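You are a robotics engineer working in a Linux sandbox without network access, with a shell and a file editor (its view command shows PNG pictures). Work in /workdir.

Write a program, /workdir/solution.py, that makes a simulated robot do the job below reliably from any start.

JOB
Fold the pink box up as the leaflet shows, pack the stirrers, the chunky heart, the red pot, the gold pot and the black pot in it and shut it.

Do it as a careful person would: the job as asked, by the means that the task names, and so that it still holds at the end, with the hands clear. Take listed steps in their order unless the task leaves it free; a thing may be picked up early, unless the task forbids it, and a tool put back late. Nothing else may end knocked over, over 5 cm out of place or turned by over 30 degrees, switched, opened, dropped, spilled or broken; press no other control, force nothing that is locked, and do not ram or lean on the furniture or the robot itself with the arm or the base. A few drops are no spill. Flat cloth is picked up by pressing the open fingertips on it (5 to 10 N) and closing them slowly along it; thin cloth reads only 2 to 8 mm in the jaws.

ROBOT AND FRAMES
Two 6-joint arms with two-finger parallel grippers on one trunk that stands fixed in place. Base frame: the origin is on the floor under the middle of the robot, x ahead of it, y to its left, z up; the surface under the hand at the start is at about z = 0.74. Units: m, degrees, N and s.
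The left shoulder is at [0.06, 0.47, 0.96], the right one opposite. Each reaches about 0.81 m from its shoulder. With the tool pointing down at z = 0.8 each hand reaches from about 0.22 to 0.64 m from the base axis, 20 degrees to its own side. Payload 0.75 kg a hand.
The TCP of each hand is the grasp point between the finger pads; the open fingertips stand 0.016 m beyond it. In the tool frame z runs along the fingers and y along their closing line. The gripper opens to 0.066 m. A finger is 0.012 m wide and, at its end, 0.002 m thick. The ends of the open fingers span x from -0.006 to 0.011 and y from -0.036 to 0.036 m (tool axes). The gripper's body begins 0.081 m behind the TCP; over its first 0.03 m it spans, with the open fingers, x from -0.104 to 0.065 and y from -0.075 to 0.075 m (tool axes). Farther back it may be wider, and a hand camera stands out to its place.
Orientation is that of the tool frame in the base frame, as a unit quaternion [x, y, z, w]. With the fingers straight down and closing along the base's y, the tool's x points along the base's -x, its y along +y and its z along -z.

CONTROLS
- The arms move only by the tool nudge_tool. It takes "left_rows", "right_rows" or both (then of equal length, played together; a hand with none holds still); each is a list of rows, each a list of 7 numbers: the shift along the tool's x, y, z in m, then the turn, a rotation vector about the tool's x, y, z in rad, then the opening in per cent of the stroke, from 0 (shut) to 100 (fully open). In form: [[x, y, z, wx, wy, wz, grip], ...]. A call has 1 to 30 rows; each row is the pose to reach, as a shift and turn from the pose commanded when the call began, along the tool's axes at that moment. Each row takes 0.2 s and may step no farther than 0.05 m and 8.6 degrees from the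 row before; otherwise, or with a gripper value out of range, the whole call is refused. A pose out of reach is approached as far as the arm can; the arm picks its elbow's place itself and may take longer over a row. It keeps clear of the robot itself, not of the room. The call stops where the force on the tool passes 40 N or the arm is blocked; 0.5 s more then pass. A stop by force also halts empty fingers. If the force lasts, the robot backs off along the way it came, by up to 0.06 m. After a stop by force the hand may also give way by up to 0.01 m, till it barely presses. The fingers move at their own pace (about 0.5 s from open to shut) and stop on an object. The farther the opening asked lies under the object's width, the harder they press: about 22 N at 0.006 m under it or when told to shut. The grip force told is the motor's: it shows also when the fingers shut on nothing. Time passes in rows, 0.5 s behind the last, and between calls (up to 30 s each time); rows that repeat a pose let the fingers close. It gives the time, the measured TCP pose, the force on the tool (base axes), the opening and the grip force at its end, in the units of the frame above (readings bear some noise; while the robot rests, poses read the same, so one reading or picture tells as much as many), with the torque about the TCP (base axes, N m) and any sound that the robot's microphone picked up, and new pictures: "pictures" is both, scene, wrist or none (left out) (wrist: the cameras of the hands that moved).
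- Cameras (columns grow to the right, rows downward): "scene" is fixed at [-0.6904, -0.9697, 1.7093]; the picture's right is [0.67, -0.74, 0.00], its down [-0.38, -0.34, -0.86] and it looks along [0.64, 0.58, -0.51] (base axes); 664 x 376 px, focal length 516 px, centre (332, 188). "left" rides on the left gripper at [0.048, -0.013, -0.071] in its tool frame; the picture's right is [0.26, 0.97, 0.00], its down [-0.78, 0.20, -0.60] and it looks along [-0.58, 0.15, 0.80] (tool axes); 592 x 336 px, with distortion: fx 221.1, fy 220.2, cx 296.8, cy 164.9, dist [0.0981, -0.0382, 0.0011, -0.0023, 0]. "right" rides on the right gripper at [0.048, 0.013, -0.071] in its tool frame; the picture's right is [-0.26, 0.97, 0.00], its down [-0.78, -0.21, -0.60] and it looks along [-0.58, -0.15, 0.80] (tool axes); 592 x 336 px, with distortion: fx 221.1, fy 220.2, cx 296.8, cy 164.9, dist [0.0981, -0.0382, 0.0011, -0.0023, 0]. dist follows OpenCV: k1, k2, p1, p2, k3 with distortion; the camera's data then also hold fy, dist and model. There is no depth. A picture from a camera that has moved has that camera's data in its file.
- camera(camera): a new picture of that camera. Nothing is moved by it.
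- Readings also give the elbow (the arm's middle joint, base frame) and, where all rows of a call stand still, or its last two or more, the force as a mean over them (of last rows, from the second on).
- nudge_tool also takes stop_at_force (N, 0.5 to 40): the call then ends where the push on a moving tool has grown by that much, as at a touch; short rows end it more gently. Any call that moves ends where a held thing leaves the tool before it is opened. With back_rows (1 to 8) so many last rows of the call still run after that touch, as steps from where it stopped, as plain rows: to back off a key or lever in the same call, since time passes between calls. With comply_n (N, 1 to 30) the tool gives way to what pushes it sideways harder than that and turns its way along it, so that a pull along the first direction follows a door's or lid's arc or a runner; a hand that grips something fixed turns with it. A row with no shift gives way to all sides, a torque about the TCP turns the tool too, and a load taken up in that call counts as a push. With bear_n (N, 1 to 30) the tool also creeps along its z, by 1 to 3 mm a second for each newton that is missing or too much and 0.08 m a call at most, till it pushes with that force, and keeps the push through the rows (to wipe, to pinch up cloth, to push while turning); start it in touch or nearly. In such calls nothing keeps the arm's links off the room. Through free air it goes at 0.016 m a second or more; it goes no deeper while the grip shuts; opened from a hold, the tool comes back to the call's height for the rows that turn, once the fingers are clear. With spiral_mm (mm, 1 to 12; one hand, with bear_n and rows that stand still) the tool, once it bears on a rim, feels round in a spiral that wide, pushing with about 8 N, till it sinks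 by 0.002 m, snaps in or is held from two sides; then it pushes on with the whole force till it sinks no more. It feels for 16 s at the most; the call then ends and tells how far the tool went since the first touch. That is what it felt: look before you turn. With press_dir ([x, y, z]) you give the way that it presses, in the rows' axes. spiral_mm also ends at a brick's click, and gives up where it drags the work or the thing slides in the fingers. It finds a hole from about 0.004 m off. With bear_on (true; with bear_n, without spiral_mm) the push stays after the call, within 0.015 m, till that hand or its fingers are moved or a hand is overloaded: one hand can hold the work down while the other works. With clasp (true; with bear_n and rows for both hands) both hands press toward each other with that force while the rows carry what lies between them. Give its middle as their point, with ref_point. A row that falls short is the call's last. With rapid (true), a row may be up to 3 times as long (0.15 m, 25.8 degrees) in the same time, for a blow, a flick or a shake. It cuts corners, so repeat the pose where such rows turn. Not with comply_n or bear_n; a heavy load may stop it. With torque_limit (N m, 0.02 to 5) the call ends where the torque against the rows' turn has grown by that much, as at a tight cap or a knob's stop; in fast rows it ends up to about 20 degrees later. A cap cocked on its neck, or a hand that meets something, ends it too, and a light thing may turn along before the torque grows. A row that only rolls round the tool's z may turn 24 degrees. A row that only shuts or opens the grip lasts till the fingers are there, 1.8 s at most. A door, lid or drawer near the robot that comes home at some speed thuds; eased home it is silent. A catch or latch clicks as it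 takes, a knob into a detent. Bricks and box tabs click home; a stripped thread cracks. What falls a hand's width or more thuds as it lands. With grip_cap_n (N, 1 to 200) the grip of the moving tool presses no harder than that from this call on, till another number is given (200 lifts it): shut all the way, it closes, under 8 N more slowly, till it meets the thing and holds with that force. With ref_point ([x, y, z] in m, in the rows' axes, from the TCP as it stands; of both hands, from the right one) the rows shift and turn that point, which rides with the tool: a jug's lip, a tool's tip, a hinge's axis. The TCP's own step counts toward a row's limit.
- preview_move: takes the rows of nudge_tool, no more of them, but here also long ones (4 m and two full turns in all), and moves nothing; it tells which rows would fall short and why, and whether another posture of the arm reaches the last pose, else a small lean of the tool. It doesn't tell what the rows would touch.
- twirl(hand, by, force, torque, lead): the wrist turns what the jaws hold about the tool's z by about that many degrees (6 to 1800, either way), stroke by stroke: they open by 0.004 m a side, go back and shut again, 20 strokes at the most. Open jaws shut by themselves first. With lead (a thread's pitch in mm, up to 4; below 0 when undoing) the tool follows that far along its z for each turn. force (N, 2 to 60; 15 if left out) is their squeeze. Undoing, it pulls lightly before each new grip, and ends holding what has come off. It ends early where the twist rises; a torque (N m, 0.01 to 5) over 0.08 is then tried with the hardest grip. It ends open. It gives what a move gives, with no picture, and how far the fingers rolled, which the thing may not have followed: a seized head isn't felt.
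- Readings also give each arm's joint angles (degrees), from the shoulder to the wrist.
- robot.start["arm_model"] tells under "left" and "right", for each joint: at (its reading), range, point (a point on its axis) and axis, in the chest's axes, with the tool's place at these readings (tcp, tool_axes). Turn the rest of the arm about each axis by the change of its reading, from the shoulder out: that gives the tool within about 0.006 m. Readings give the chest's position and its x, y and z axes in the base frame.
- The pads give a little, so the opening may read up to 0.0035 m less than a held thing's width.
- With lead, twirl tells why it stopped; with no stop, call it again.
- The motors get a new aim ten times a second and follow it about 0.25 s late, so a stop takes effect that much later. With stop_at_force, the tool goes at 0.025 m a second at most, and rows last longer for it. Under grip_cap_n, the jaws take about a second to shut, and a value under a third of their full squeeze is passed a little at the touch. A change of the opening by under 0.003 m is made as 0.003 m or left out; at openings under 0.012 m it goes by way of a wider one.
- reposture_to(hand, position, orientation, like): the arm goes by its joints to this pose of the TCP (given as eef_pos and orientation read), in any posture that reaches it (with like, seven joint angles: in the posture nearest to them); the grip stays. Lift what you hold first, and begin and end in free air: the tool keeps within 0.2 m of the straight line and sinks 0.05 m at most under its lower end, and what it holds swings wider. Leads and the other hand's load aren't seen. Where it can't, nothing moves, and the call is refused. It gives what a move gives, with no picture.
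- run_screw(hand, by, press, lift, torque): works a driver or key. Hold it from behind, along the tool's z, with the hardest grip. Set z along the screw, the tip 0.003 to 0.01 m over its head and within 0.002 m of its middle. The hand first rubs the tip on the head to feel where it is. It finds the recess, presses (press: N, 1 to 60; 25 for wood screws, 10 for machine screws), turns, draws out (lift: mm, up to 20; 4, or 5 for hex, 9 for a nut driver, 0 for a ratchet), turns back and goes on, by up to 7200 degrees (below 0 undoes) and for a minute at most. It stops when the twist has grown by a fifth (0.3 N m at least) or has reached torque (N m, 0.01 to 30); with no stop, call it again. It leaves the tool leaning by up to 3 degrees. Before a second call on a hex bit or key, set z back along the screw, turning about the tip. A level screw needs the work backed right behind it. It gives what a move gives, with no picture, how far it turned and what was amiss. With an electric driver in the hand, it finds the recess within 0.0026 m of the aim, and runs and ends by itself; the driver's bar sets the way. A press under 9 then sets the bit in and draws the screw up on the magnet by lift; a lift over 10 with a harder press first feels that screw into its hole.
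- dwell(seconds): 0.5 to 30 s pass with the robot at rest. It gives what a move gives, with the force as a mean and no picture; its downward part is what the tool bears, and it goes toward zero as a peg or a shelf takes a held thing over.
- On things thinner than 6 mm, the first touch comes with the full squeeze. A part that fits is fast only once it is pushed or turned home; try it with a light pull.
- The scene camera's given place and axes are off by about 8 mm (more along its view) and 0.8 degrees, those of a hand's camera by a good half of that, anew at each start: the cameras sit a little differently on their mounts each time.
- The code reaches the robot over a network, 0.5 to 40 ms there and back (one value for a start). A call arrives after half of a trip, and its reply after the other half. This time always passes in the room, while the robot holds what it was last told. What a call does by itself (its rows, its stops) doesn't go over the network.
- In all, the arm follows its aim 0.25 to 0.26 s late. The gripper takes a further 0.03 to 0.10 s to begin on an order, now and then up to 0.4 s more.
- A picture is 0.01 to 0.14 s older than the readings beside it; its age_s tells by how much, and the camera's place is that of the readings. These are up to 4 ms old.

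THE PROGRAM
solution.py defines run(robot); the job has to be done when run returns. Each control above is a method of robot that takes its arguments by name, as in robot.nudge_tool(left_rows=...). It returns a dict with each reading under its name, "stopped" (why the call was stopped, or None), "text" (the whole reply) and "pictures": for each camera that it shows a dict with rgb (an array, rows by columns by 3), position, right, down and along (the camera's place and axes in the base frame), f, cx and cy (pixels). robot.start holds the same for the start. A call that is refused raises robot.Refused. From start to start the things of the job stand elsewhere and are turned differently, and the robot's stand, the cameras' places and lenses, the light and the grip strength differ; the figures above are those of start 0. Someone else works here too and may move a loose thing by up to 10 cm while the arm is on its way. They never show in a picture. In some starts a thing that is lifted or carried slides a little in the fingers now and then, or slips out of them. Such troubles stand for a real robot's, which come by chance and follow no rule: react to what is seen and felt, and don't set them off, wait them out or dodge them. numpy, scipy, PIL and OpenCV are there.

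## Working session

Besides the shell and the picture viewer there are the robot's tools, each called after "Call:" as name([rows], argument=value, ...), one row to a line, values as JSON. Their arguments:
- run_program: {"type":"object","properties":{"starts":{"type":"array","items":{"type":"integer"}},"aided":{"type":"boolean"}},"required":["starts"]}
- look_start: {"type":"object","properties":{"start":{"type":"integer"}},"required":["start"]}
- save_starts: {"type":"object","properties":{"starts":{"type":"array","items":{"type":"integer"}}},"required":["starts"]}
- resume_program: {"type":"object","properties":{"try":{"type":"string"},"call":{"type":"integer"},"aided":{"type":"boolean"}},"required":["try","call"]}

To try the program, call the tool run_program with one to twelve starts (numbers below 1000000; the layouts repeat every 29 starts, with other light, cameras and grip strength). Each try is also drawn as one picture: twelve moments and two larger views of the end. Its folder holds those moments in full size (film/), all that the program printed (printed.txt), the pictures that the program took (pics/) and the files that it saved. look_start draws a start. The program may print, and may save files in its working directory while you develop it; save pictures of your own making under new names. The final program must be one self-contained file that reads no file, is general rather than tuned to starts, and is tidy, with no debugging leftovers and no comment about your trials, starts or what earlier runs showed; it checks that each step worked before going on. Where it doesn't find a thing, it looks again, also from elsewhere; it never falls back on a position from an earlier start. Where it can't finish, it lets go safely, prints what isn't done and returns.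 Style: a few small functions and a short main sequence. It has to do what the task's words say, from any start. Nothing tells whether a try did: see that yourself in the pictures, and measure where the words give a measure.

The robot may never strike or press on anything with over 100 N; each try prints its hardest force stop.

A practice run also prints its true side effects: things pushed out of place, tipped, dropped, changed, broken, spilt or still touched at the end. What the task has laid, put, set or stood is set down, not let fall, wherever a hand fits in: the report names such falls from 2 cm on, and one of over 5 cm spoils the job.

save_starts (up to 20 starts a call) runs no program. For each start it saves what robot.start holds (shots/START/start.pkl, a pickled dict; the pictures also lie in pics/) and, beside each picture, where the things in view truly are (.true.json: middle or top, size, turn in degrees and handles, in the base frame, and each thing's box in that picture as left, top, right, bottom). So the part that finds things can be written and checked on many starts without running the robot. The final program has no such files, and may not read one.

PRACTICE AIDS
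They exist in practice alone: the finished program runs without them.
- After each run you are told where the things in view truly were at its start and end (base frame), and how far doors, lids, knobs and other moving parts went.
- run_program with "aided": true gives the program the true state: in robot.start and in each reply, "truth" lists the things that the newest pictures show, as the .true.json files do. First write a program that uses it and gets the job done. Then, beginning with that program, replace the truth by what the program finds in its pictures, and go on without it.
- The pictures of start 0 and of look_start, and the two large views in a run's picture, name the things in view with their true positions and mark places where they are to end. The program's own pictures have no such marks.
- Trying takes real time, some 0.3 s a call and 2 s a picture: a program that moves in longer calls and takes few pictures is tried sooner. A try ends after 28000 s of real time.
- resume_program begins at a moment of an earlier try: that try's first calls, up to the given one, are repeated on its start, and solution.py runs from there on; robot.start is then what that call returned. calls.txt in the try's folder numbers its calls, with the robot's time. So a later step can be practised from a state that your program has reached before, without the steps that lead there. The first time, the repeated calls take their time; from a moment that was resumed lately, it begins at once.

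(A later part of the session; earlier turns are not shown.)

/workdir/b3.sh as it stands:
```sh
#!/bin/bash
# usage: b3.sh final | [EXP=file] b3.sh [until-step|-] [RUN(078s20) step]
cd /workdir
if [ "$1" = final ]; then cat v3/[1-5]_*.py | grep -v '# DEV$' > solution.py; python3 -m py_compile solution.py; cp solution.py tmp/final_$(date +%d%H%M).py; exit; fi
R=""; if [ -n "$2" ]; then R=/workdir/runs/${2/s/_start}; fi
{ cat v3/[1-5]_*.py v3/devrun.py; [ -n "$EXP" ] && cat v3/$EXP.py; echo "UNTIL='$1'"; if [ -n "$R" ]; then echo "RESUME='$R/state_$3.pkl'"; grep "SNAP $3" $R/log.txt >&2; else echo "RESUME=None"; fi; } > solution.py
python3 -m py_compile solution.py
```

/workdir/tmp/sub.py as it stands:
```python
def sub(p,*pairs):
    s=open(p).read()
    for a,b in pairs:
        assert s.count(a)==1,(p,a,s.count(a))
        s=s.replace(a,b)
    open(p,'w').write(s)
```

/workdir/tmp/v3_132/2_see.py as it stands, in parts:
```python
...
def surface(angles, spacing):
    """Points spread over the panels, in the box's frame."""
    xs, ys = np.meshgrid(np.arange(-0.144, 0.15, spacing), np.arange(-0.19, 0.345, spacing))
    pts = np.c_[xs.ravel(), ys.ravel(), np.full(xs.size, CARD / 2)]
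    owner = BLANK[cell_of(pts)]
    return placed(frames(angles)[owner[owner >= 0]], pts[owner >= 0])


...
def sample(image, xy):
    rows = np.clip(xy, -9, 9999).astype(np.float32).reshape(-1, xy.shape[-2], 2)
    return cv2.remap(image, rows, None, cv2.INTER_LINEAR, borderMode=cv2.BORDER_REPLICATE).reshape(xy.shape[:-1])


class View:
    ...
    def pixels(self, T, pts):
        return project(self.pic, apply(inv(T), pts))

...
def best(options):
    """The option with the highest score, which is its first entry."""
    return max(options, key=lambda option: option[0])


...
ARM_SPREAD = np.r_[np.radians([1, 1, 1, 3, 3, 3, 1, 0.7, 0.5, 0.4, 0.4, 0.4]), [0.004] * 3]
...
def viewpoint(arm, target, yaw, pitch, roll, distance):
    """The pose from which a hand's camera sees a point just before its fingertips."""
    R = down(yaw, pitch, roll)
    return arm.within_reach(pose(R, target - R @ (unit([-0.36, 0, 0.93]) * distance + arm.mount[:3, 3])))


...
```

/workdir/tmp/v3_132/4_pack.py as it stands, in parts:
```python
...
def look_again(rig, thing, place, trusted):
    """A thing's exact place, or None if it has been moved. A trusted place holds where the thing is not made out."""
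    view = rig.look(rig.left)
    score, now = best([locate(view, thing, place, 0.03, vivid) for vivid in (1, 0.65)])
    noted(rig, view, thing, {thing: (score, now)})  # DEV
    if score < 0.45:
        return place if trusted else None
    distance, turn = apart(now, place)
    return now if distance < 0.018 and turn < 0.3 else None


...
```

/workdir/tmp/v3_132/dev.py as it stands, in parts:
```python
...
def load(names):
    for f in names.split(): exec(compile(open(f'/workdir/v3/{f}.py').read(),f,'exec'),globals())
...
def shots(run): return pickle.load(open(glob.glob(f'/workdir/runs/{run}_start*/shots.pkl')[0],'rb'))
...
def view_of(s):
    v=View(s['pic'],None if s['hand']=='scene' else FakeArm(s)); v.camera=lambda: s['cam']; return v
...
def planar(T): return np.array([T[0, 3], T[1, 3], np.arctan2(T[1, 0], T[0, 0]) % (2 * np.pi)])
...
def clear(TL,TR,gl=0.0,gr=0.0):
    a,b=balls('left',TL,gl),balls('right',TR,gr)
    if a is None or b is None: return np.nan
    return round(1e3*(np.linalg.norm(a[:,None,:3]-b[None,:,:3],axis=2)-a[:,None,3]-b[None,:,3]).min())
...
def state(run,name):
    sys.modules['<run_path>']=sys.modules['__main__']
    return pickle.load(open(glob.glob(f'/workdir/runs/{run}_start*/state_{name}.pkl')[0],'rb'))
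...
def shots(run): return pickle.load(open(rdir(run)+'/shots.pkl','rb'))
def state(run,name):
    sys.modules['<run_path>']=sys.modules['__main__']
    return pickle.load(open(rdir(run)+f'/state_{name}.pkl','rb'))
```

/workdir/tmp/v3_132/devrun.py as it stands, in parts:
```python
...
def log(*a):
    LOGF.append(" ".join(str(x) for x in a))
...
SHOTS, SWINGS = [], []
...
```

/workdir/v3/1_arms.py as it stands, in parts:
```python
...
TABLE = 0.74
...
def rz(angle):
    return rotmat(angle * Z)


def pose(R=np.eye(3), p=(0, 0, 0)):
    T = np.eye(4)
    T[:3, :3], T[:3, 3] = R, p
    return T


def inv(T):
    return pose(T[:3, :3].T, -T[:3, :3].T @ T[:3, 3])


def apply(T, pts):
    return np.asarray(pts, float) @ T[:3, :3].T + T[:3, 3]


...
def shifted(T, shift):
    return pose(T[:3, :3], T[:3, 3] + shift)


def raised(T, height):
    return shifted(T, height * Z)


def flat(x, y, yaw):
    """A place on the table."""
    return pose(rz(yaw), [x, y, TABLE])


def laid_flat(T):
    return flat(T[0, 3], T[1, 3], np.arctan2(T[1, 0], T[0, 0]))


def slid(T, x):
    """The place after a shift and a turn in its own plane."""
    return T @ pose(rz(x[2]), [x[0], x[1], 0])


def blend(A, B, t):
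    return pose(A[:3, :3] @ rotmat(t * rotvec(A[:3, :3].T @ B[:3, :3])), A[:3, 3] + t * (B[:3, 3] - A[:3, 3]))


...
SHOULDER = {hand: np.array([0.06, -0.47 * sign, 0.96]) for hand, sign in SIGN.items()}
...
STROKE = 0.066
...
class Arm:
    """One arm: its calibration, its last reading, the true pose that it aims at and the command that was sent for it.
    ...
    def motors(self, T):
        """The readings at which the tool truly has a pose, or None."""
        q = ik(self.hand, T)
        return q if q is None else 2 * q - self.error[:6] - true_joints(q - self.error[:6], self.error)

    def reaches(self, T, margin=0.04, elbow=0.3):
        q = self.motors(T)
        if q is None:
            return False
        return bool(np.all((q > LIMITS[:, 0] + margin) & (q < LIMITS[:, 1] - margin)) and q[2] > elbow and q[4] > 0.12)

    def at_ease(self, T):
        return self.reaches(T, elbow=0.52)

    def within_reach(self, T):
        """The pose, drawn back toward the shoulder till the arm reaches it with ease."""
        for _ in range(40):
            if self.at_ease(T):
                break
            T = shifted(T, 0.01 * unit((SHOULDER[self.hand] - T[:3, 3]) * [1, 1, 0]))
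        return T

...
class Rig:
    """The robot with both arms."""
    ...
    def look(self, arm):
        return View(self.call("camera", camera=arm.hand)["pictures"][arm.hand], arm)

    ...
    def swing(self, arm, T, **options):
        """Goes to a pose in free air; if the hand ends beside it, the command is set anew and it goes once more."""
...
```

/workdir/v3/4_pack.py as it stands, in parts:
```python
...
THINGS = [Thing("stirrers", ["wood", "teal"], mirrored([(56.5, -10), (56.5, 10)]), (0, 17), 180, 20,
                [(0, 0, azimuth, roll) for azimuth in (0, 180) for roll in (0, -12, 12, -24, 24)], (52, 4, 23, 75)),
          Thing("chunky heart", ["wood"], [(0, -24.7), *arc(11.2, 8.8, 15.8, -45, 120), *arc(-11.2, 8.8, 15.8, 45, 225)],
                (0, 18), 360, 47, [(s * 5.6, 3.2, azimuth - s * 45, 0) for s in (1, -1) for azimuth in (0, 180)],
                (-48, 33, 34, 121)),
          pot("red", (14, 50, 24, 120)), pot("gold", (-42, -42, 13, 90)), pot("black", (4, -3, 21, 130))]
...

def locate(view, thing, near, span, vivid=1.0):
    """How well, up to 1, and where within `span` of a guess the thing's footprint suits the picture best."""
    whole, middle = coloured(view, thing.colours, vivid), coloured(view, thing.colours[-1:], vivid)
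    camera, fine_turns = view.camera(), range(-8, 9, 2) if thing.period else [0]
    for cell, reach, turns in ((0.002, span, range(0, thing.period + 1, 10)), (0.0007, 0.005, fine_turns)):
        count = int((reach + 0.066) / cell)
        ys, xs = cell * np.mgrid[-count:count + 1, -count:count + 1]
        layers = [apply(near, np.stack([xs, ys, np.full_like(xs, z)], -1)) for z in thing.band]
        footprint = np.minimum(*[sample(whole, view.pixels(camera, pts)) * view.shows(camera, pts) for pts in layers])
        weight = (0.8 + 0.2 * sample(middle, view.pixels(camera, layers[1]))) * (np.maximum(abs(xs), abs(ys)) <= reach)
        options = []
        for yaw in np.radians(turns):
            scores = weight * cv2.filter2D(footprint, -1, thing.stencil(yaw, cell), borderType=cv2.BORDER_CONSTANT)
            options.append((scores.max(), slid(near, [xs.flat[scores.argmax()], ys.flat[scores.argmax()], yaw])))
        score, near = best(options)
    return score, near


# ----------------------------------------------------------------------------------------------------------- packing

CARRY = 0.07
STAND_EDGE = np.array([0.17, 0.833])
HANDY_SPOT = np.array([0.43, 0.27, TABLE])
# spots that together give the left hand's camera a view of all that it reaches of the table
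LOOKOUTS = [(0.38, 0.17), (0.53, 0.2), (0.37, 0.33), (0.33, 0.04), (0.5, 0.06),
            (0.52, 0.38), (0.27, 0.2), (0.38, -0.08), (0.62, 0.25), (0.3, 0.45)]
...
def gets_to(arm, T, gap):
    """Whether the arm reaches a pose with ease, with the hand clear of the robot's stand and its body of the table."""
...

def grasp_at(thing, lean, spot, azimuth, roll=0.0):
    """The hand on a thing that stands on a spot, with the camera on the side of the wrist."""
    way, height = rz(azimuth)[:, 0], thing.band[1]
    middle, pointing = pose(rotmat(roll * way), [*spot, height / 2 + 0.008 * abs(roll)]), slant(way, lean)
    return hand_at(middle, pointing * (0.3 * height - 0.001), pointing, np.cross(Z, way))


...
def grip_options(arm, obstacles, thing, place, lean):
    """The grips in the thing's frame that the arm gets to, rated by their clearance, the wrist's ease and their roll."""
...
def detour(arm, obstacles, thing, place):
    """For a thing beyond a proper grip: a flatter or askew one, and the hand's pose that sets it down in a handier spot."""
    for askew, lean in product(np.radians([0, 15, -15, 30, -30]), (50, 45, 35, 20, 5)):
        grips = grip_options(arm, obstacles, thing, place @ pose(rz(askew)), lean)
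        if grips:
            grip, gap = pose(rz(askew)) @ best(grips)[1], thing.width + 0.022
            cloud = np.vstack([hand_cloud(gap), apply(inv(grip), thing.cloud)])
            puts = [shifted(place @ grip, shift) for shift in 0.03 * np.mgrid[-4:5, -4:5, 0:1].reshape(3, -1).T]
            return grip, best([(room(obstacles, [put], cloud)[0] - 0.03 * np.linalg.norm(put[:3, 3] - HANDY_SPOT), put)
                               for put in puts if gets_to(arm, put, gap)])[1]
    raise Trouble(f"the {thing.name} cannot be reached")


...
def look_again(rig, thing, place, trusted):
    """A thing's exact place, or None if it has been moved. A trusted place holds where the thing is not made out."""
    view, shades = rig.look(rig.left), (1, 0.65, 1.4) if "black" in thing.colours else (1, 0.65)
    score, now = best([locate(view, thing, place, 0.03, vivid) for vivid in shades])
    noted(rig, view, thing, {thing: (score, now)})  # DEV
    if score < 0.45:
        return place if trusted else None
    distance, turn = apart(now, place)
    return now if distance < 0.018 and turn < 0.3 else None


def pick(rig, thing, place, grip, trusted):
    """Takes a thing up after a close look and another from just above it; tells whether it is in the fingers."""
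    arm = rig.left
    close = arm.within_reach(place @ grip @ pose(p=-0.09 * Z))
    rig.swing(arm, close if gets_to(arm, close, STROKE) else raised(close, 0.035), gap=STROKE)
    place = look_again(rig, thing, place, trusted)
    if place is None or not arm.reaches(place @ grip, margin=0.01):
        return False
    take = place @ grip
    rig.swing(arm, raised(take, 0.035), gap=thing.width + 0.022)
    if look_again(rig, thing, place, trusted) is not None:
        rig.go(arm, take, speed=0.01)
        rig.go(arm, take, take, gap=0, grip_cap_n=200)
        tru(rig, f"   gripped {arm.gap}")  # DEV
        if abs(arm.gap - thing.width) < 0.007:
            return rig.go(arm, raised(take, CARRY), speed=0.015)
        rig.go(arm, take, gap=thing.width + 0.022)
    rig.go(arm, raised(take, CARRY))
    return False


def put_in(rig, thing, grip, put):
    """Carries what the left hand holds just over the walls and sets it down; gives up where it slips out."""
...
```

View /workdir/tmp/m.png

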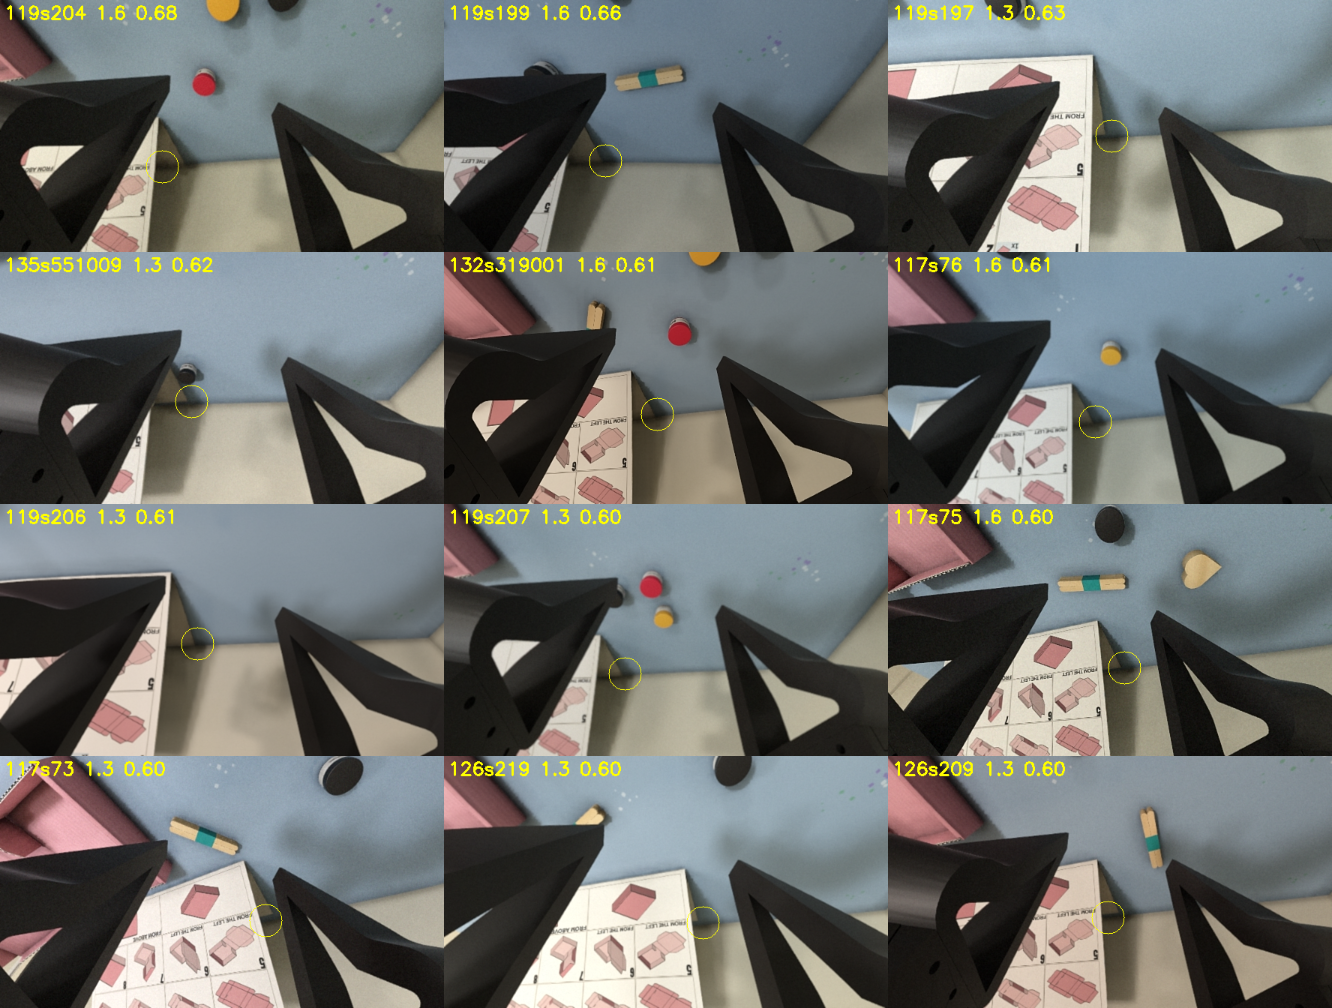

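```bash
cd /workdir && python3 - <<'E'
exec(open('/workdir/tmp/sub.py').read())
sub('/workdir/v3/4_pack.py',
('''def locate(view, thing, near, span, vivid=1.0):
    """How well, up to 1, and where within `span` of a guess the thing's footprint suits the picture best."""
''','''def in_range(pts):
    """Which points of the table lie where the left hand may get to."""
    return (pts[..., 0] > 0.19) & (np.linalg.norm((pts - SHOULDER["left"])[..., :2], axis=-1) < 0.745)


def fit_footprint(view, thing, near, span, vivid):
    """How well, up to 1, and where within `span` of a guess the thing's footprint suits the picture best."""
'''),
('''        weight = (0.8 + 0.2 * sample(middle, view.pixels(camera, layers[1]))) * (np.maximum(abs(xs), abs(ys)) <= reach)
        options = []
''','''        allowed = in_range(layers[0]) & (np.maximum(abs(xs), abs(ys)) <= reach)
        weight, options = allowed * (0.8 + 0.2 * sample(middle, view.pixels(camera, layers[1]))), []
'''),
('''        score, near = best(options)
    return score, near


# ---''','''        score, near = best(options)
    return score, near


def locate(view, thing, near, span, shades=(1,)):
    """The best fit of a thing in any of the shades. Black is also sought darker, which tells it from a shadow."""
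    shades = (*shades, 1.6) if "black" in thing.colours else shades
    return best([fit_footprint(view, thing, near, span, vivid) for vivid in shades])


# ---'''),
('''    view, shades = rig.look(rig.left), (1, 0.65, 1.4) if "black" in thing.colours else (1, 0.65)
    score, now = best([locate(view, thing, place, 0.03, vivid) for vivid in shades])''',
'''    view = rig.look(rig.left)
    score, now = locate(view, thing, place, 0.03, shades=(1, 0.65))'''))
E
grep -n "locate(" v3/*.py
cat > tmp/viv4.py <<'E'
import os; os.environ['OMP_NUM_THREADS']='1'; os.environ['OPENBLAS_NUM_THREADS']='1'
exec(open('/workdir/v3/dev.py').read()); cv2.setNumThreads(1)
black=THINGS[-1]; out=[]
for run in sys.argv[2:]:
    S=shots(run)
    for i,s in enumerate(S):
        if not s['tag'].startswith('thing'): continue
        if run.startswith('135') and 40<i<66: continue
        if s.get('balance') is None: s['balance']=np.ones(3)
        tr=s['truth'].get(black.name)
        if not tr: continue
        v=view_of(s); c=np.array(tr['centre']); cam=s['cam']
        if cam[2,3]<0.98:
            if s['tag']!='thing black pot': continue
            a=best([fit_footprint(v,black,flat(*c[:2],0),0.03,k) for k in (1,.65)]); b=locate(v,black,flat(*c[:2],0),0.03,(1,.65))
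            out.append((run,i,'close',float(b[0]),b[1][:2,3].copy(),c[:2],a[1][:2,3].copy())); continue
        mid=cam[:3,3]+cam[:3,2]*(0.74-cam[2,3])/cam[2,2]
        sc,T=locate(v,black,flat(mid[0],mid[1],0),0.18)
        out.append((run,i,'far',float(sc),T[:2,3].copy(),c[:2]))
pickle.dump(out,open(f'/workdir/tmp/viv3_{sys.argv[1]}.pkl','wb'))
E
R=$(ls -d runs/{117,119,126,132,135}_* | sed 's#runs/##; s/_start/s/'); python3 tmp/viv4.py a $(echo "$R" | awk 'NR%2') & python3 tmp/viv4.py b $(echo "$R" | awk '!(NR%2)'); wait
python3 - <<'E'
exec(open('/workdir/v3/dev.py').read())
o=sum([pickle.load(open(f'tmp/viv3_{k}.pkl','rb')) for k in 'ab'],[])
f=sorted([x for x in o if x[2]=='far' and np.linalg.norm(x[4]-x[5])>0.025 and x[3]>0.4],key=lambda x:-x[3])
print(len(f),[(x[0],x[1],round(x[3],2),*(x[4]*1e3).round().astype(int).tolist()) for x in f[:14]])
print([(x[1],x[2],round(x[3],2),((x[4]-x[5])*1e3).round().tolist()) for x in o if x[0].startswith('135') and np.linalg.norm(x[4]-x[5])<0.025])
t=[x for x in o if x[2]=='far' and np.linalg.norm(x[4]-x[5])<0.025 and x[3]>.66]; e=np.array([np.linalg.norm(x[4]-x[5]) for x in t])*1e3; print('far true',len(t),np.percentile(e,[50,90,100]))
c=[x for x in o if x[2]=='close']; print('close',len(c),min(x[3] for x in c),np.percentile([1e3*np.linalg.norm(x[4]-x[6]) for x in c],[50,90,100]))
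E
```

```text
v3/4_pack.py:83:def locate(view, thing, near, span, shades=(1,)):
v3/4_pack.py:112:        seen = {other: locate(view, other, flat(x, y, 0), 0.18) for other in THINGS}
v3/4_pack.py:213:    score, now = locate(view, thing, place, 0.03, shades=(1, 0.65))
50 [('126s209', 55, 0.52, 752, 195), ('135s551009', 29, 0.5, 679, 158), ('126s216', 61, 0.49, 761, 237), ('117s73', 58, 0.49, 715, 126), ('126s209', 57, 0.48, 753, 197), ('126s216', 64, 0.48, 762, 229), ('119s197', 65, 0.48, 744, 271), ('126s209', 60, 0.48, 755, 202), ('117s70', 70, 0.46, 676, 71), ('119s200', 72, 0.46, 633, 139), ('117s71', 60, 0.46, 759, 229), ('119s200', 57, 0.46, 644, 134), ('119s206', 110, 0.45, 202, 195), ('126s217', 66, 0.45, 756, 236)]
[(1, 'far', 0.71, [4.0, -7.0]), (9, 'far', 0.7, [4.0, -7.0]), (16, 'far', 0.76, [3.0, -6.0]), (30, 'far', 0.71, [4.0, -8.0]), (37, 'far', 0.72, [3.0, -6.0]), (67, 'close', 0.82, [3.0, -4.0]), (68, 'close', 0.87, [4.0, -5.0]), (70, 'far', 0.86, [3.0, -4.0]), (71, 'close', 0.91, [3.0, -4.0]), (72, 'close', 0.93, [3.0, -5.0]), (74, 'far', 0.85, [1.0, -4.0])]
far true 253 [ 5.046   9.8734 20.819 ]
close 79 0.0 [0.  0.7 2.6]
```

```bash
cd /workdir && python3 - <<'E'
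exec(open('/workdir/v3/dev.py').read())
o=sum([pickle.load(open(f'tmp/viv3_{k}.pkl','rb')) for k in 'ab'],[])
print([x for x in o if x[2]=='close' and x[3]<0.75])
print([x for x in o if x[2]=='far' and 0.012<np.linalg.norm(x[4]-x[5])<0.025 and x[3]>.66])
E
```

```text
[('117s73', 87, 'close', 0.7473930716514587, array([0.4444, 0.296 ]), array([0.445, 0.3  ]), array([0.4444, 0.296 ])), ('135s551009', 39, 'close', 0.0, array([0.5463, 0.0253]), array([0.713, 0.192]), array([0.5463, 0.0253]))]
[('117s75', 94, 'far', 0.8449885249137878, array([ 0.3721, -0.0696]), array([ 0.358, -0.067])), ('119s202', 61, 'far', 0.8545138239860535, array([0.4699, 0.2753]), array([0.487, 0.267])), ('119s202', 87, 'far', 0.8572992086410522, array([0.4769, 0.2749]), array([0.487, 0.267])), ('117s68', 75, 'far', 0.8765997290611267, array([0.483 , 0.2918]), array([0.493, 0.285])), ('119s205', 61, 'far', 0.880381166934967, array([0.5089, 0.2794]), array([0.525, 0.27 ])), ('119s205', 63, 'far', 0.8754441142082214, array([0.5068, 0.2801]), array([0.525, 0.27 ])), ('119s205', 69, 'far', 0.8637664318084717, array([0.5099, 0.2794]), array([0.525, 0.27 ])), ('126s213', 57, 'far', 0.869553804397583, array([0.4827, 0.292 ]), array([0.493, 0.285])), ('126s213', 65, 'far', 0.8698556423187256, array([0.4811, 0.2925]), array([0.493, 0.285]))]
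```

```bash
cd /workdir && cat > v3/e_far.py <<'E'
_plan, FORCED = plan, {"stirrers": (30, 45, -16), "chunky heart": (-30, 50, -15), "red pot": (0, 50, -14), "gold pot": (0, 50, None)}
def plan(arm, box, thing, places):
    k = FORCED.pop(thing.name, None)
    if k is None: return _plan(arm, box, thing, places)
    askew, lean, azimuth = k
    others = [apply(place, other.cloud) for other, place in places.items() if other is not thing]
    obstacles = cKDTree(np.vstack([apply(box.place, surface(box.angles, 0.004)), *others]))
    for a in (askew, -askew, askew / 2, 0):
        grips = grip_options(arm, obstacles, thing, places[thing] @ pose(rz(np.radians(a))), lean if azimuth else 20)
        if grips: break
    grip = pose(rz(np.radians(a))) @ best(grips)[1]
    take = places[thing] @ grip
    if azimuth is None:
        puts = [pose(rz(np.radians(t)) @ take[:3, :3], [x, 0.25, take[2, 3]]) for x in np.arange(0.19, 0.3, 0.002) for t in range(0, 360, 15)]
        put = next(p for p in puts if gets_to(arm, p, 0.057) and arm.reaches(raised(p, CARRY)))
    else:
        way = rz(np.radians(azimuth))[:, 0]
        R = rz(np.radians(azimuth) - np.arctan2(take[1, 2], take[0, 2])) @ take[:3, :3]
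        put = next(p for p in (pose(R, [*(SHOULDER["left"] + r * way)[:2], take[2, 3]]) for r in np.arange(0.74, 0.5, -0.002)) if arm.at_ease(p))
        put = shifted(put, -0.003 * way)
    log("FORCED", thing.name, a, put[:3, 3])
    return grip, inv(box.place) @ put
E
EXP=e_far ./b3.sh shut_lid 134s551009 pack_things
```

```text
== SNAP pack_things 649
```

Call:
resume_program(try="134_start551009", call=649, aided=true)

```text
start 551009: the program ran to its end; ended at 1340 s after 64 calls; force stops 0; side effects: none; picture: runs/136_start551009/film.png
truly, at the start (base frame, m): pink box middle [0.447, -0.141, 0.741], turned 158.0 degrees; stirrers middle [0.477, 0.207, 0.748], turned 13.0 degrees; pink box inside top [0.446, -0.142, 0.743], turned 158.0 degrees; chunky heart middle [0.331, 0.122, 0.749], turned -47.0 degrees; red pot middle [0.543, 0.114, 0.755], turned 64.0 degrees; gold pot middle [0.345, 0.326, 0.755], turned 81.0 degrees; black pot middle [0.653, 0.201, 0.755], turned -97.0 degrees; pink box right side middle [0.333, -0.094, 0.741], turned to 0.0 degrees (shut 90.0, open 0.0); pink box right front ear middle [0.376, 0.01, 0.741], turned to -0.0 degrees (shut 90.0, open 0.0); pink box right back ear middle [0.291, -0.198, 0.741], turned to 0.0 degrees (shut 90.0, open 0.0); pink box front wall middle [0.489, -0.037, 0.741], turned to -0.0 degrees (shut 90.0, open 0.0); pink box inner wall middle [0.511, 0.016, 0.741], turned to -0.0 degrees (shut 90.0, open 0.0); pink box wall top middle [0.5, -0.01, 0.741], turned to -0.0 degrees (shut 90.0, open 0.0); pink box back wall middle [0.404, -0.245, 0.741], turned to -0.0 degrees (shut 90.0, open 0.0); pink box right lid wing middle [0.259, -0.304, 0.741], turned to 0.0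 degrees (shut 90.0, open 0.0); pink box lid middle [0.364, -0.344, 0.741], turned to 0.0 degrees (shut 90.0, open 0.0)
truly, at the end (base frame, m): pink box middle [0.372, -0.065, 0.741], turned -179.0 degrees; stirrers middle [0.75, 0.279, 0.748], turned 167.0 degrees; pink box inside top [0.372, -0.067, 0.743], turned -179.0 degrees; chunky heart middle [0.331, 0.122, 0.749], turned -47.0 degrees; red pot middle [0.543, 0.114, 0.755], turned 64.0 degrees; gold pot middle [0.345, 0.326, 0.755], turned 81.0 degrees; black pot middle [0.653, 0.201, 0.755], turned -97.0 degrees; pink box lid flap middle [0.375, -0.332, 0.877], turned to 59.9 degrees (shut 90.0, open 0.0); pink box right lid wing middle [0.283, -0.257, 0.831], turned to 93.4 degrees (shut 90.0, open 0.0); pink box lid middle [0.374, -0.263, 0.813], turned to -1.4 degrees (shut 90.0, open 0.0); pink box left lid wing middle [0.464, -0.255, 0.831], turned to 95.9 degrees (shut 90.0, open 0.0); pink box back wall middle [0.373, -0.173, 0.756], turned to 33.3 degrees (shut 90.0, open 0.0); pink box right back ear middle [0.305, -0.151, 0.767], turned to 86.2 degrees (shut 90.0, open 0.0); pink box left back ear middle [0.441, -0.15, 0.767], turned to 84.9 degrees (shut 90.0, open 0.0); pink box right side middle [0.275, -0.066, 0.767], turned to 89.6 degrees (shut 90.0, open 0.0); box leaflet middle [0.741, -0.055, 0.873], turned -87.0 degrees
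truly, parts that move: pink box right side turns from 90 (shut) to 0 (open) degrees: 0 at the start, 0 to 130.1 on the way, 89.6 at the end; pink box right front ear turns from 90 (shut) to 0 (open) degrees: -0 at the start, -0.5 to 147.5 on the way, 89.6 at the end; pink box right back ear turns from 90 (shut) to 0 (open) degrees: 0 at the start, 0 to 148.3 on the way, 86.2 at the end; pink box front wall turns from 90 (shut) to 0 (open) degrees: -0 at the start, -1.8 to 92.9 on the way, 89.5 at the end; pink box inner wall turns from 90 (shut) to 0 (open) degrees: -0 at the start, -1 to 109.6 on the way, 86 at the end; pink box wall top turns from 90 (shut) to 0 (open) degrees: -0 at the start, -0.3 to 93.9 on the way, 93.2 at the end; pink box back wall turns from 90 (shut) to 0 (open) degrees: -0 at the start, -0.3 to 90.5 on the way, 33.3 at the end; pink box right lid wing turns from 90 (shut) to 0 (open) degrees: 0 at the start, 0 to 155.8 on the way, 93.4 at the end
)
<run_path>.Trouble: the left arm does not reach [0.747 0.274 0.794]
```

```bash
cd /workdir && cut -c1-170 runs/136_start551009/log.txt | head -120; sed -n '/^def carry_out/,$p' v3/5_shut.py
```

```text
== SNAP pack_things 651
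[653] #0 stir 0.71 [481 205] (([ 4, -2]), 0)
[655] #1 chun 0.62 [333 122] (([2, 0]), 0)
[657] #2 chun 0.37 [451 202] (([120,  80]), 0)
[659] #3 chun 0.22 [468 470] (([137, 348]), 0)
[661] #4 chun 0.92 [333 122] (([2, 0]), 0)
[663] #5l 0.84 [372 -68 180] [ 0 -3 -1] 
[665] #6 stir 0.77 [479 204] (([ 2, -3]), 0)
FORCED stirrers 30 [0.7435 0.274  0.7597]
[667] #7 stir 0.81 [480 203] (([ 3, -4]), 0)
[669] #8 stir 0.67 [479 204] (([ 2, -3]), 0)
[671]    gripped 0.0189  
[675]    put 0.0189 [-18.5   5.7   4.6]  
[679] #9l 0.83 [373 -68 180] [ 1 -3 -1] 
[681] #10 stir 0.78 [756 274] (([ 6, -5]), 0)
   DETOUR stirrers [0.7561 0.2737] [0.6297 0.2752 0.7592] 50.0
[683] #11 stir 0.77 [752 273] (([ 2, -6]), 0)
RETRY ^^^^^^^^^^^
  File "solution.py", line 383, in move
    arm.must_reach(path)
    ~~~~~~~~~~~~~~^^^^^^
  File "solution.py", line 288, in must_reach
    raise Trouble(f"the {self.hand} arm does not reach {path[-1][:3, 3].round(3)}")
<run_path>.Trouble: the left arm does not reach [0.746 0.274 0.794]

[691] #12 stir 0.25 [219   2] (([-531, -277]), 0)
[693] #13 stir 0.28 [715 137] (([ -35, -142]), 0)
[695] #14 stir 0.20 [362 224] (([-388,  -55]), 0)
[697] #15 stir 0.20 [201 -58] (([-549, -337]), 0)
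[699] #16 stir 0.19 [460 -35] (([-290, -314]), 0)
[701] #17 stir 0.19 [679 282] (([-71,   3]), 0)
[703] #18 stir 0.21 [194 132] (([-556, -147]), 0)
[705] #19 stir 0.27 [ 219 -153] (([-531, -432]), 0)
[707] #20 stir 0.72 [753 274] (([ 3, -5]), 0)
[709] #21l 0.82 [372 -68 180] [ 0 -3 -1] 
[711] #22 stir 0.77 [755 274] (([ 5, -5]), 0)
   DETOUR stirrers [0.7553 0.2741] [0.629  0.2757 0.7592] 50.0
[713] #23 stir 0.77 [754 272] (([ 4, -7]), 0)
, trusted=attempt > 1):
       ~~~~^^^^^^^^^^^^^^^^^^^^^^^^^^^^^^^^^^^^^^^^^^^^^^
  File "solution.py", line 1566, in pick
    rig.swing(arm, raised(take, 0.035), gap=thing.width + 0.022)
    ~~~~~~~~~^^^^^^^^^^^^^^^^^^^^^^^^^^^^^^^^^^^^^^^^^^^^^^^^^^^
  File "solution.py", line 406, in swing
    self.go(arm, *arm.way_to(T), **options)
    ~~~~~~~^^^^^^^^^^^^^^^^^^^^^^^^^^^^^^^^
  File "solution.py", line 392, in go
    return self.move({arm: poses}, None if gap is None else {arm: gap}, {arm: push}, **options)
           ~~~~~~~~~^^^^^^^^^^^^^^^^^^^^^^^^^^^^^^^^^^^^^^^^^^^^^^^^^^^^^^^^^^^^^^^^^^^^^^^^^^^
  File "solution.py", line 383, in move
    arm.must_reach(path)
    ~~~~~~~~~~~~~~^^^^^^
  File "solution.py", line 288, in must_reach
    raise Trouble(f"the {self.hand} arm does not reach {path[-1][:3, 3].round(3)}")
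<run_path>.Trouble: the left arm does not reach [0.747 0.274 0.794]

real 57 cpu 17
def carry_out(step, rig, box):
    """Does a step; after trouble it begins once more with free hands."""
    try:
        step(rig, box)
    except (Trouble, rig.robot.Refused):
        log("RETRY", traceback.format_exc()[-300:])  # DEV
        let_go(rig)
        step(rig, box)


def run(robot):
    rig, todo = Rig(robot), list(STEPS)
    try:
        box = Box(rig, calibrate(rig))
        while todo:
            carry_out(todo[0], rig, box)
            todo.pop(0)
    except Exception as trouble:
        let_go(rig)
        print(f"Stopped: {trouble}. Not done:", ", ".join(step.__name__.replace("_", " ") for step in todo))
```

```bash
cd /workdir && cat > tmp/far1.py <<'E'
exec(open('/workdir/v3/dev.py').read())
n0,rig,box,_=state('134s551009','pack_things')
arm=rig.left
th=THINGS[0]; P=flat(0.752,0.273,np.radians(167))
g,p=plan(arm,box,th,{th:P}); take=P@g
c0=take@pose(p=-0.09*Z); close=arm.within_reach(c0)
for n,T in (('take',take),('c0',c0),('close',close),('hover',raised(take,.035)),('carry',raised(take,.07)),('put',box.place@p),('put up',raised(box.place@p,.07))):
    print(n,T[:3,3].round(3),np.degrees(arm.motors(T)).round(),arm.at_ease(T))
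for t in np.linspace(0,1,8): print(np.degrees(arm.motors(blend(close,raised(take,.035),t))).round())
E
python3 tmp/far1.py
```

```text
   DETOUR stirrers [0.752 0.273] [0.6256 0.2745 0.7592] 50.0
take [0.746 0.274 0.759] [ 17.  66.  53. -16.  14.  17.] True
c0 [0.678 0.29  0.817] [ 17.  46.  82. -57.   6.  58.] False
close [0.64  0.301 0.817] [  17.   40.   94. -142.    7.  144.] True
hover [0.746 0.274 0.794] [ 17.  61.  55. -13.  16.  14.] True
carry [0.746 0.274 0.829] [ 17.  57.  55. -11.  19.  12.] True
put [0.626 0.274 0.759] [  21.   47.   94. -152.   15.  156.] True
put up [0.626 0.274 0.829] [  21.   38.   96. -118.    9.  121.] True
[  17.   40.   94. -142.    7.  144.]
[  17.   42.   90. -125.    6.  126.]
[ 17.  45.  85. -92.   5.  93.]
[ 17.  48.  80. -55.   6.  56.]
[ 17.  51.  74. -34.   8.  35.]
[ 17.  54.  69. -23.  10.  24.]
[ 17.  57.  62. -17.  13.  18.]
[ 17.  61.  55. -13.  16.  14.]
```

```bash
cd /workdir && python3 - <<'E'
exec(open('/workdir/tmp/sub.py').read())
sub('/workdir/v3/4_pack.py',
('''def grasp_at(''','''def gets_on(arm, start, T, gap):
    """Whether the arm gets from one pose to another close by without its wrist swinging round."""
    return gets_to(arm, T, gap) and abs(arm.motors(T)[3] - arm.motors(start)[3]) < 0.7


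def grasp_at('''),
('''            puts = [shifted(place @ grip, shift) for shift in 0.03 * np.mgrid[-4:5, -4:5, 0:1].reshape(3, -1).T]
''','''            puts = [shifted(place @ grip, shift) for shift in 0.015 * np.mgrid[-4:5, -4:5, 0:1].reshape(3, -1).T]
'''),
('''for put in puts if gets_to(arm, put, gap)])[1]''','''for put in puts if gets_on(arm, place @ grip, put, gap)])[1]'''),
('''    arm = rig.left
    close = arm.within_reach(place @ grip @ pose(p=-0.09 * Z))
    rig.swing(arm, close if gets_to(arm, close, STROKE) else raised(close, 0.035), gap=STROKE)
''','''    arm, take = rig.left, place @ grip
    back = arm.within_reach(take @ pose(p=-0.09 * Z))
    close = [T for T in (back, raised(back, 0.035)) if gets_on(arm, take, T, STROKE)] or [raised(take, 0.045)]
    rig.swing(arm, close[0], gap=STROKE)
'''))
E
cat > tmp/dry.py <<'E'
import os; os.environ['OMP_NUM_THREADS']='1'; os.environ['OPENBLAS_NUM_THREADS']='1'
exec(open('/workdir/v3/dev.py').read()); cv2.setNumThreads(1)
import traceback
if len(sys.argv)>4: exec(open(sys.argv[4]).read())
seed,zone,N=int(sys.argv[1]),sys.argv[2],int(sys.argv[3])
rng=np.random.default_rng(seed)
n0,rig,box,_=state('134s551009','pack_things'); arm=rig.left
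class R: n=0
rig.robot=R; SWINGS=[]; DET=[]; log=lambda *a: DET.append(a) if 'DETOUR' in str(a[0]) else None
Q=[]; _cmd=Arm.commands
def commands(self,path,push):
    Q.extend(self.motors(T) for T in path); return _cmd(self,path,push)
Arm.commands=commands
def send(self,plans,**o):
    for a,p in plans.items(): a.command,a.grip=p[-1]; a.gap=max(a.grip,th.width); a.in_step=True
    return True
Rig.send=send; Rig.hold=lambda s,a:None; Arm.tool=lambda s:s.aim
def look_again(rig,thing,place,trusted): return true
tally={}
for i in range(N):
    th=THINGS[rng.choice([0,0,1,1,2,3,4])]
    while 1:
        x,y=rng.uniform(0.2,0.76),rng.uniform(0.05,0.47); r=np.hypot(x-.06,y-.47)
        if {'far':0.66<r<0.72,'near':x<0.27,'mid':x>0.27 and r<0.66}[zone]: break
    true=flat(x,y,rng.uniform(0,6.283)); arm.error[:9]=rng.normal(size=9)*ARM_SPREAD[:9]*0.6
    res=[]; Q.clear(); DET.clear(); first=planar(true)
    try:
        for attempt in range(8):
            x,y=true[:2,3]; way=[x,y,TABLE]-SHOULDER['left']
            arm.aim=viewpoint(arm,[x,y,TABLE],np.degrees(np.arctan2(way[1],way[0])),8,0,0.3); arm.aim_q=arm.motors(arm.aim); Q.append(None)
            seen=slid(true,rng.normal(size=3)*[.003,.003,.03]); n=len(DET)
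            grip,put=plan(arm,box,th,{th:seen})
            if not pick(rig,th,seen,grip,False): res.append('miss'); continue
            put_in(rig,th,grip,box.place@put)
            if len(DET)==n: res.append('in'); break
            res.append('det'); true=laid_flat(box.place@put@inv(grip))
            Q.append(None); rig.swing(arm,FRONT(box)) if 'FRONT' in globals() else 0
    except Trouble as e:
        fr=[f.name for f in traceback.extract_tb(e.__traceback__)][1:3]; res.append('UNREACH' if 'cannot be reached' in str(e) else 'FAIL '+'/'.join(fr))
    jump=max([np.degrees(abs(a[3]-b[3])) for a,b in zip(Q,Q[1:]) if a is not None and b is not None],default=0)
    key=' '.join(res)+(' flip' if jump>35 else '')
    tally.setdefault(key,[]).append((th.name[:3],*(first*[1e3,1e3,57.3]).round().astype(int).tolist(),int(jump)))
for k,v in sorted(tally.items(),key=lambda kv:-len(kv[1])): print(zone,len(v),k,v[:5] if k not in('in','det in') else '')
E
grep -n "FRONT_VIEW" v3/*.py | head -3; (python3 tmp/dry.py 1 far 120 > tmp/d1.txt; python3 tmp/dry.py 3 near 80 >> tmp/d1.txt) & python3 tmp/dry.py 2 mid 200; wait; cat tmp/d1.txt
```

```text
v3/2_see.py:471:FRONT_VIEW = above(0.08, -0.14, 0.15, -Y, 25)
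v3/3_fold.py:255:        lift_front(rig, box.look(rig.left, FRONT_VIEW))
v3/3_fold.py:362:        pinched = roll_over(rig, box.look(rig.left, FRONT_VIEW, {"right side": 87}), hooked)
mid 200 in 
far 83 in 
far 35 det in 
far 1 miss det in [('red', 756, 306, 330, 19)]
far 1 UNREACH [('sti', 696, 155, 245, 0)]
near 74 in 
near 3 det in 
near 3 UNREACH [('bla', 208, 422, 240, 0), ('gol', 208, 171, 220, 0), ('gol', 204, 433, 322, 0)]
```

```bash
cd /workdir && sed -i 's/(-30, 50, -15)/(-30, 46, -15)/; s/(0, 50, -14)/(0, 47, -14)/' v3/e_far.py && EXP=e_far ./b3.sh shut_lid 134s551009 pack_things
```

```text
== SNAP pack_things 649
```

Call:
resume_program(try="134_start551009", call=649, aided=true)

```text
start 551009: the program ran to its end; ended at 1705 s after 265 calls; force stops 1, the hardest at 40 N; side effects: kit pot gold on the floor; kit pot gold was dropped, not set down; gold pot was let fall 72 cm into its place; picture: runs/137_start551009/film.png
truly, at the start (base frame, m): pink box middle [0.447, -0.141, 0.741], turned 158.0 degrees; stirrers middle [0.477, 0.207, 0.748], turned 13.0 degrees; pink box inside top [0.446, -0.142, 0.743], turned 158.0 degrees; chunky heart middle [0.331, 0.122, 0.749], turned -47.0 degrees; red pot middle [0.543, 0.114, 0.755], turned 64.0 degrees; gold pot middle [0.345, 0.326, 0.755], turned 81.0 degrees; black pot middle [0.653, 0.201, 0.755], turned -97.0 degrees; pink box right side middle [0.333, -0.094, 0.741], turned to 0.0 degrees (shut 90.0, open 0.0); pink box right front ear middle [0.376, 0.01, 0.741], turned to -0.0 degrees (shut 90.0, open 0.0); pink box right back ear middle [0.291, -0.198, 0.741], turned to 0.0 degrees (shut 90.0, open 0.0); pink box front wall middle [0.489, -0.037,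 0.741], turned to -0.0 degrees (shut 90.0, open 0.0); pink box inner wall middle [0.511, 0.016, 0.741], turned to -0.0 degrees (shut 90.0, open 0.0); pink box wall top middle [0.5, -0.01, 0.741], turned to -0.0 degrees (shut 90.0, open 0.0); pink box back wall middle [0.404, -0.245, 0.741], turned to -0.0 degrees (shut 90.0, open 0.0); pink box right lid wing middle [0.259, -0.304, 0.741], turned to 0.0 degrees (shut 90.0, open 0.0); pink box lid middle [0.364, -0.344, 0.741], turned to 0.0 degrees (shut 90.0, open 0.0)
truly, at the end (base frame, m): pink box middle [0.372, -0.065, 0.741], turned -179.0 degrees; stirrers middle [0.319, -0.056, 0.751], turned 76.0 degrees; pink box inside top [0.372, -0.067, 0.743], turned -179.0 degrees; chunky heart middle [0.41, -0.099, 0.752], turned -13.0 degrees; red pot middle [0.356, -0.114, 0.758], turned 112.0 degrees; black pot middle [0.653, 0.201, 0.755], turned -97.0 degrees; pink box lid flap middle [0.375, -0.332, 0.877], turned to 59.9 degrees (shut 90.0, open 0.0); pink box right lid wing middle [0.283, -0.257, 0.831], turned to 93.4 degrees (shut 90.0, open 0.0); pink box lid middle [0.374, -0.263, 0.813], turned to -1.4 degrees (shut 90.0, open 0.0); pink box left lid wing middle [0.464, -0.255, 0.831], turned to 95.9 degrees (shut 90.0, open 0.0); pink box back wall middle [0.373, -0.173, 0.756], turned to 33.3 degrees (shut 90.0, open 0.0); pink box right back ear middle [0.305, -0.151, 0.767], turned to 86.2 degrees (shut 90.0, open 0.0); pink box left back ear middle [0.441, -0.15, 0.767], turned to 84.9 degrees (shut 90.0, open 0.0); pink box right side middle [0.275, -0.066, 0.767], turned to 89.6 degrees (shut 90.0, open 0.0); pink box left side middle [0.468, -0.064, 0.767], turned to 89.6 degrees (shut 90.0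, open 0.0); pink box wall top middle [0.371, 0.019, 0.792], turned to 93.2 degrees (shut 90.0, open 0.0)
truly, parts that move: pink box right side turns from 90 (shut) to 0 (open) degrees: 0 at the start, 0 to 89.6 on the way, 89.6 at the end; pink box right front ear turns from 90 (shut) to 0 (open) degrees: -0 at the start, -0 to 89.6 on the way, 89.6 at the end; pink box right back ear turns from 90 (shut) to 0 (open) degrees: 0 at the start, 0 to 86.2 on the way, 86.2 at the end; pink box front wall turns from 90 (shut) to 0 (open) degrees: -0 at the start, -0 to 89.5 on the way, 89.5 at the end; pink box inner wall turns from 90 (shut) to 0 (open) degrees: -0 at the start, -0 to 86 on the way, 86 at the end; pink box wall top turns from 90 (shut) to 0 (open) degrees: -0 at the start, -0 to 93.2 on the way, 93.2 at the end; pink box back wall turns from 90 (shut) to 0 (open) degrees: -0 at the start, -0 to 33.3 on the way, 33.3 at the end; pink box right lid wing turns from 90 (shut) to 0 (open) degrees: 0 at the start, 0 to 93.4 on the way, 93.4 at the end
e} cannot be found")
<run_path>.Trouble: the gold pot cannot be found
```

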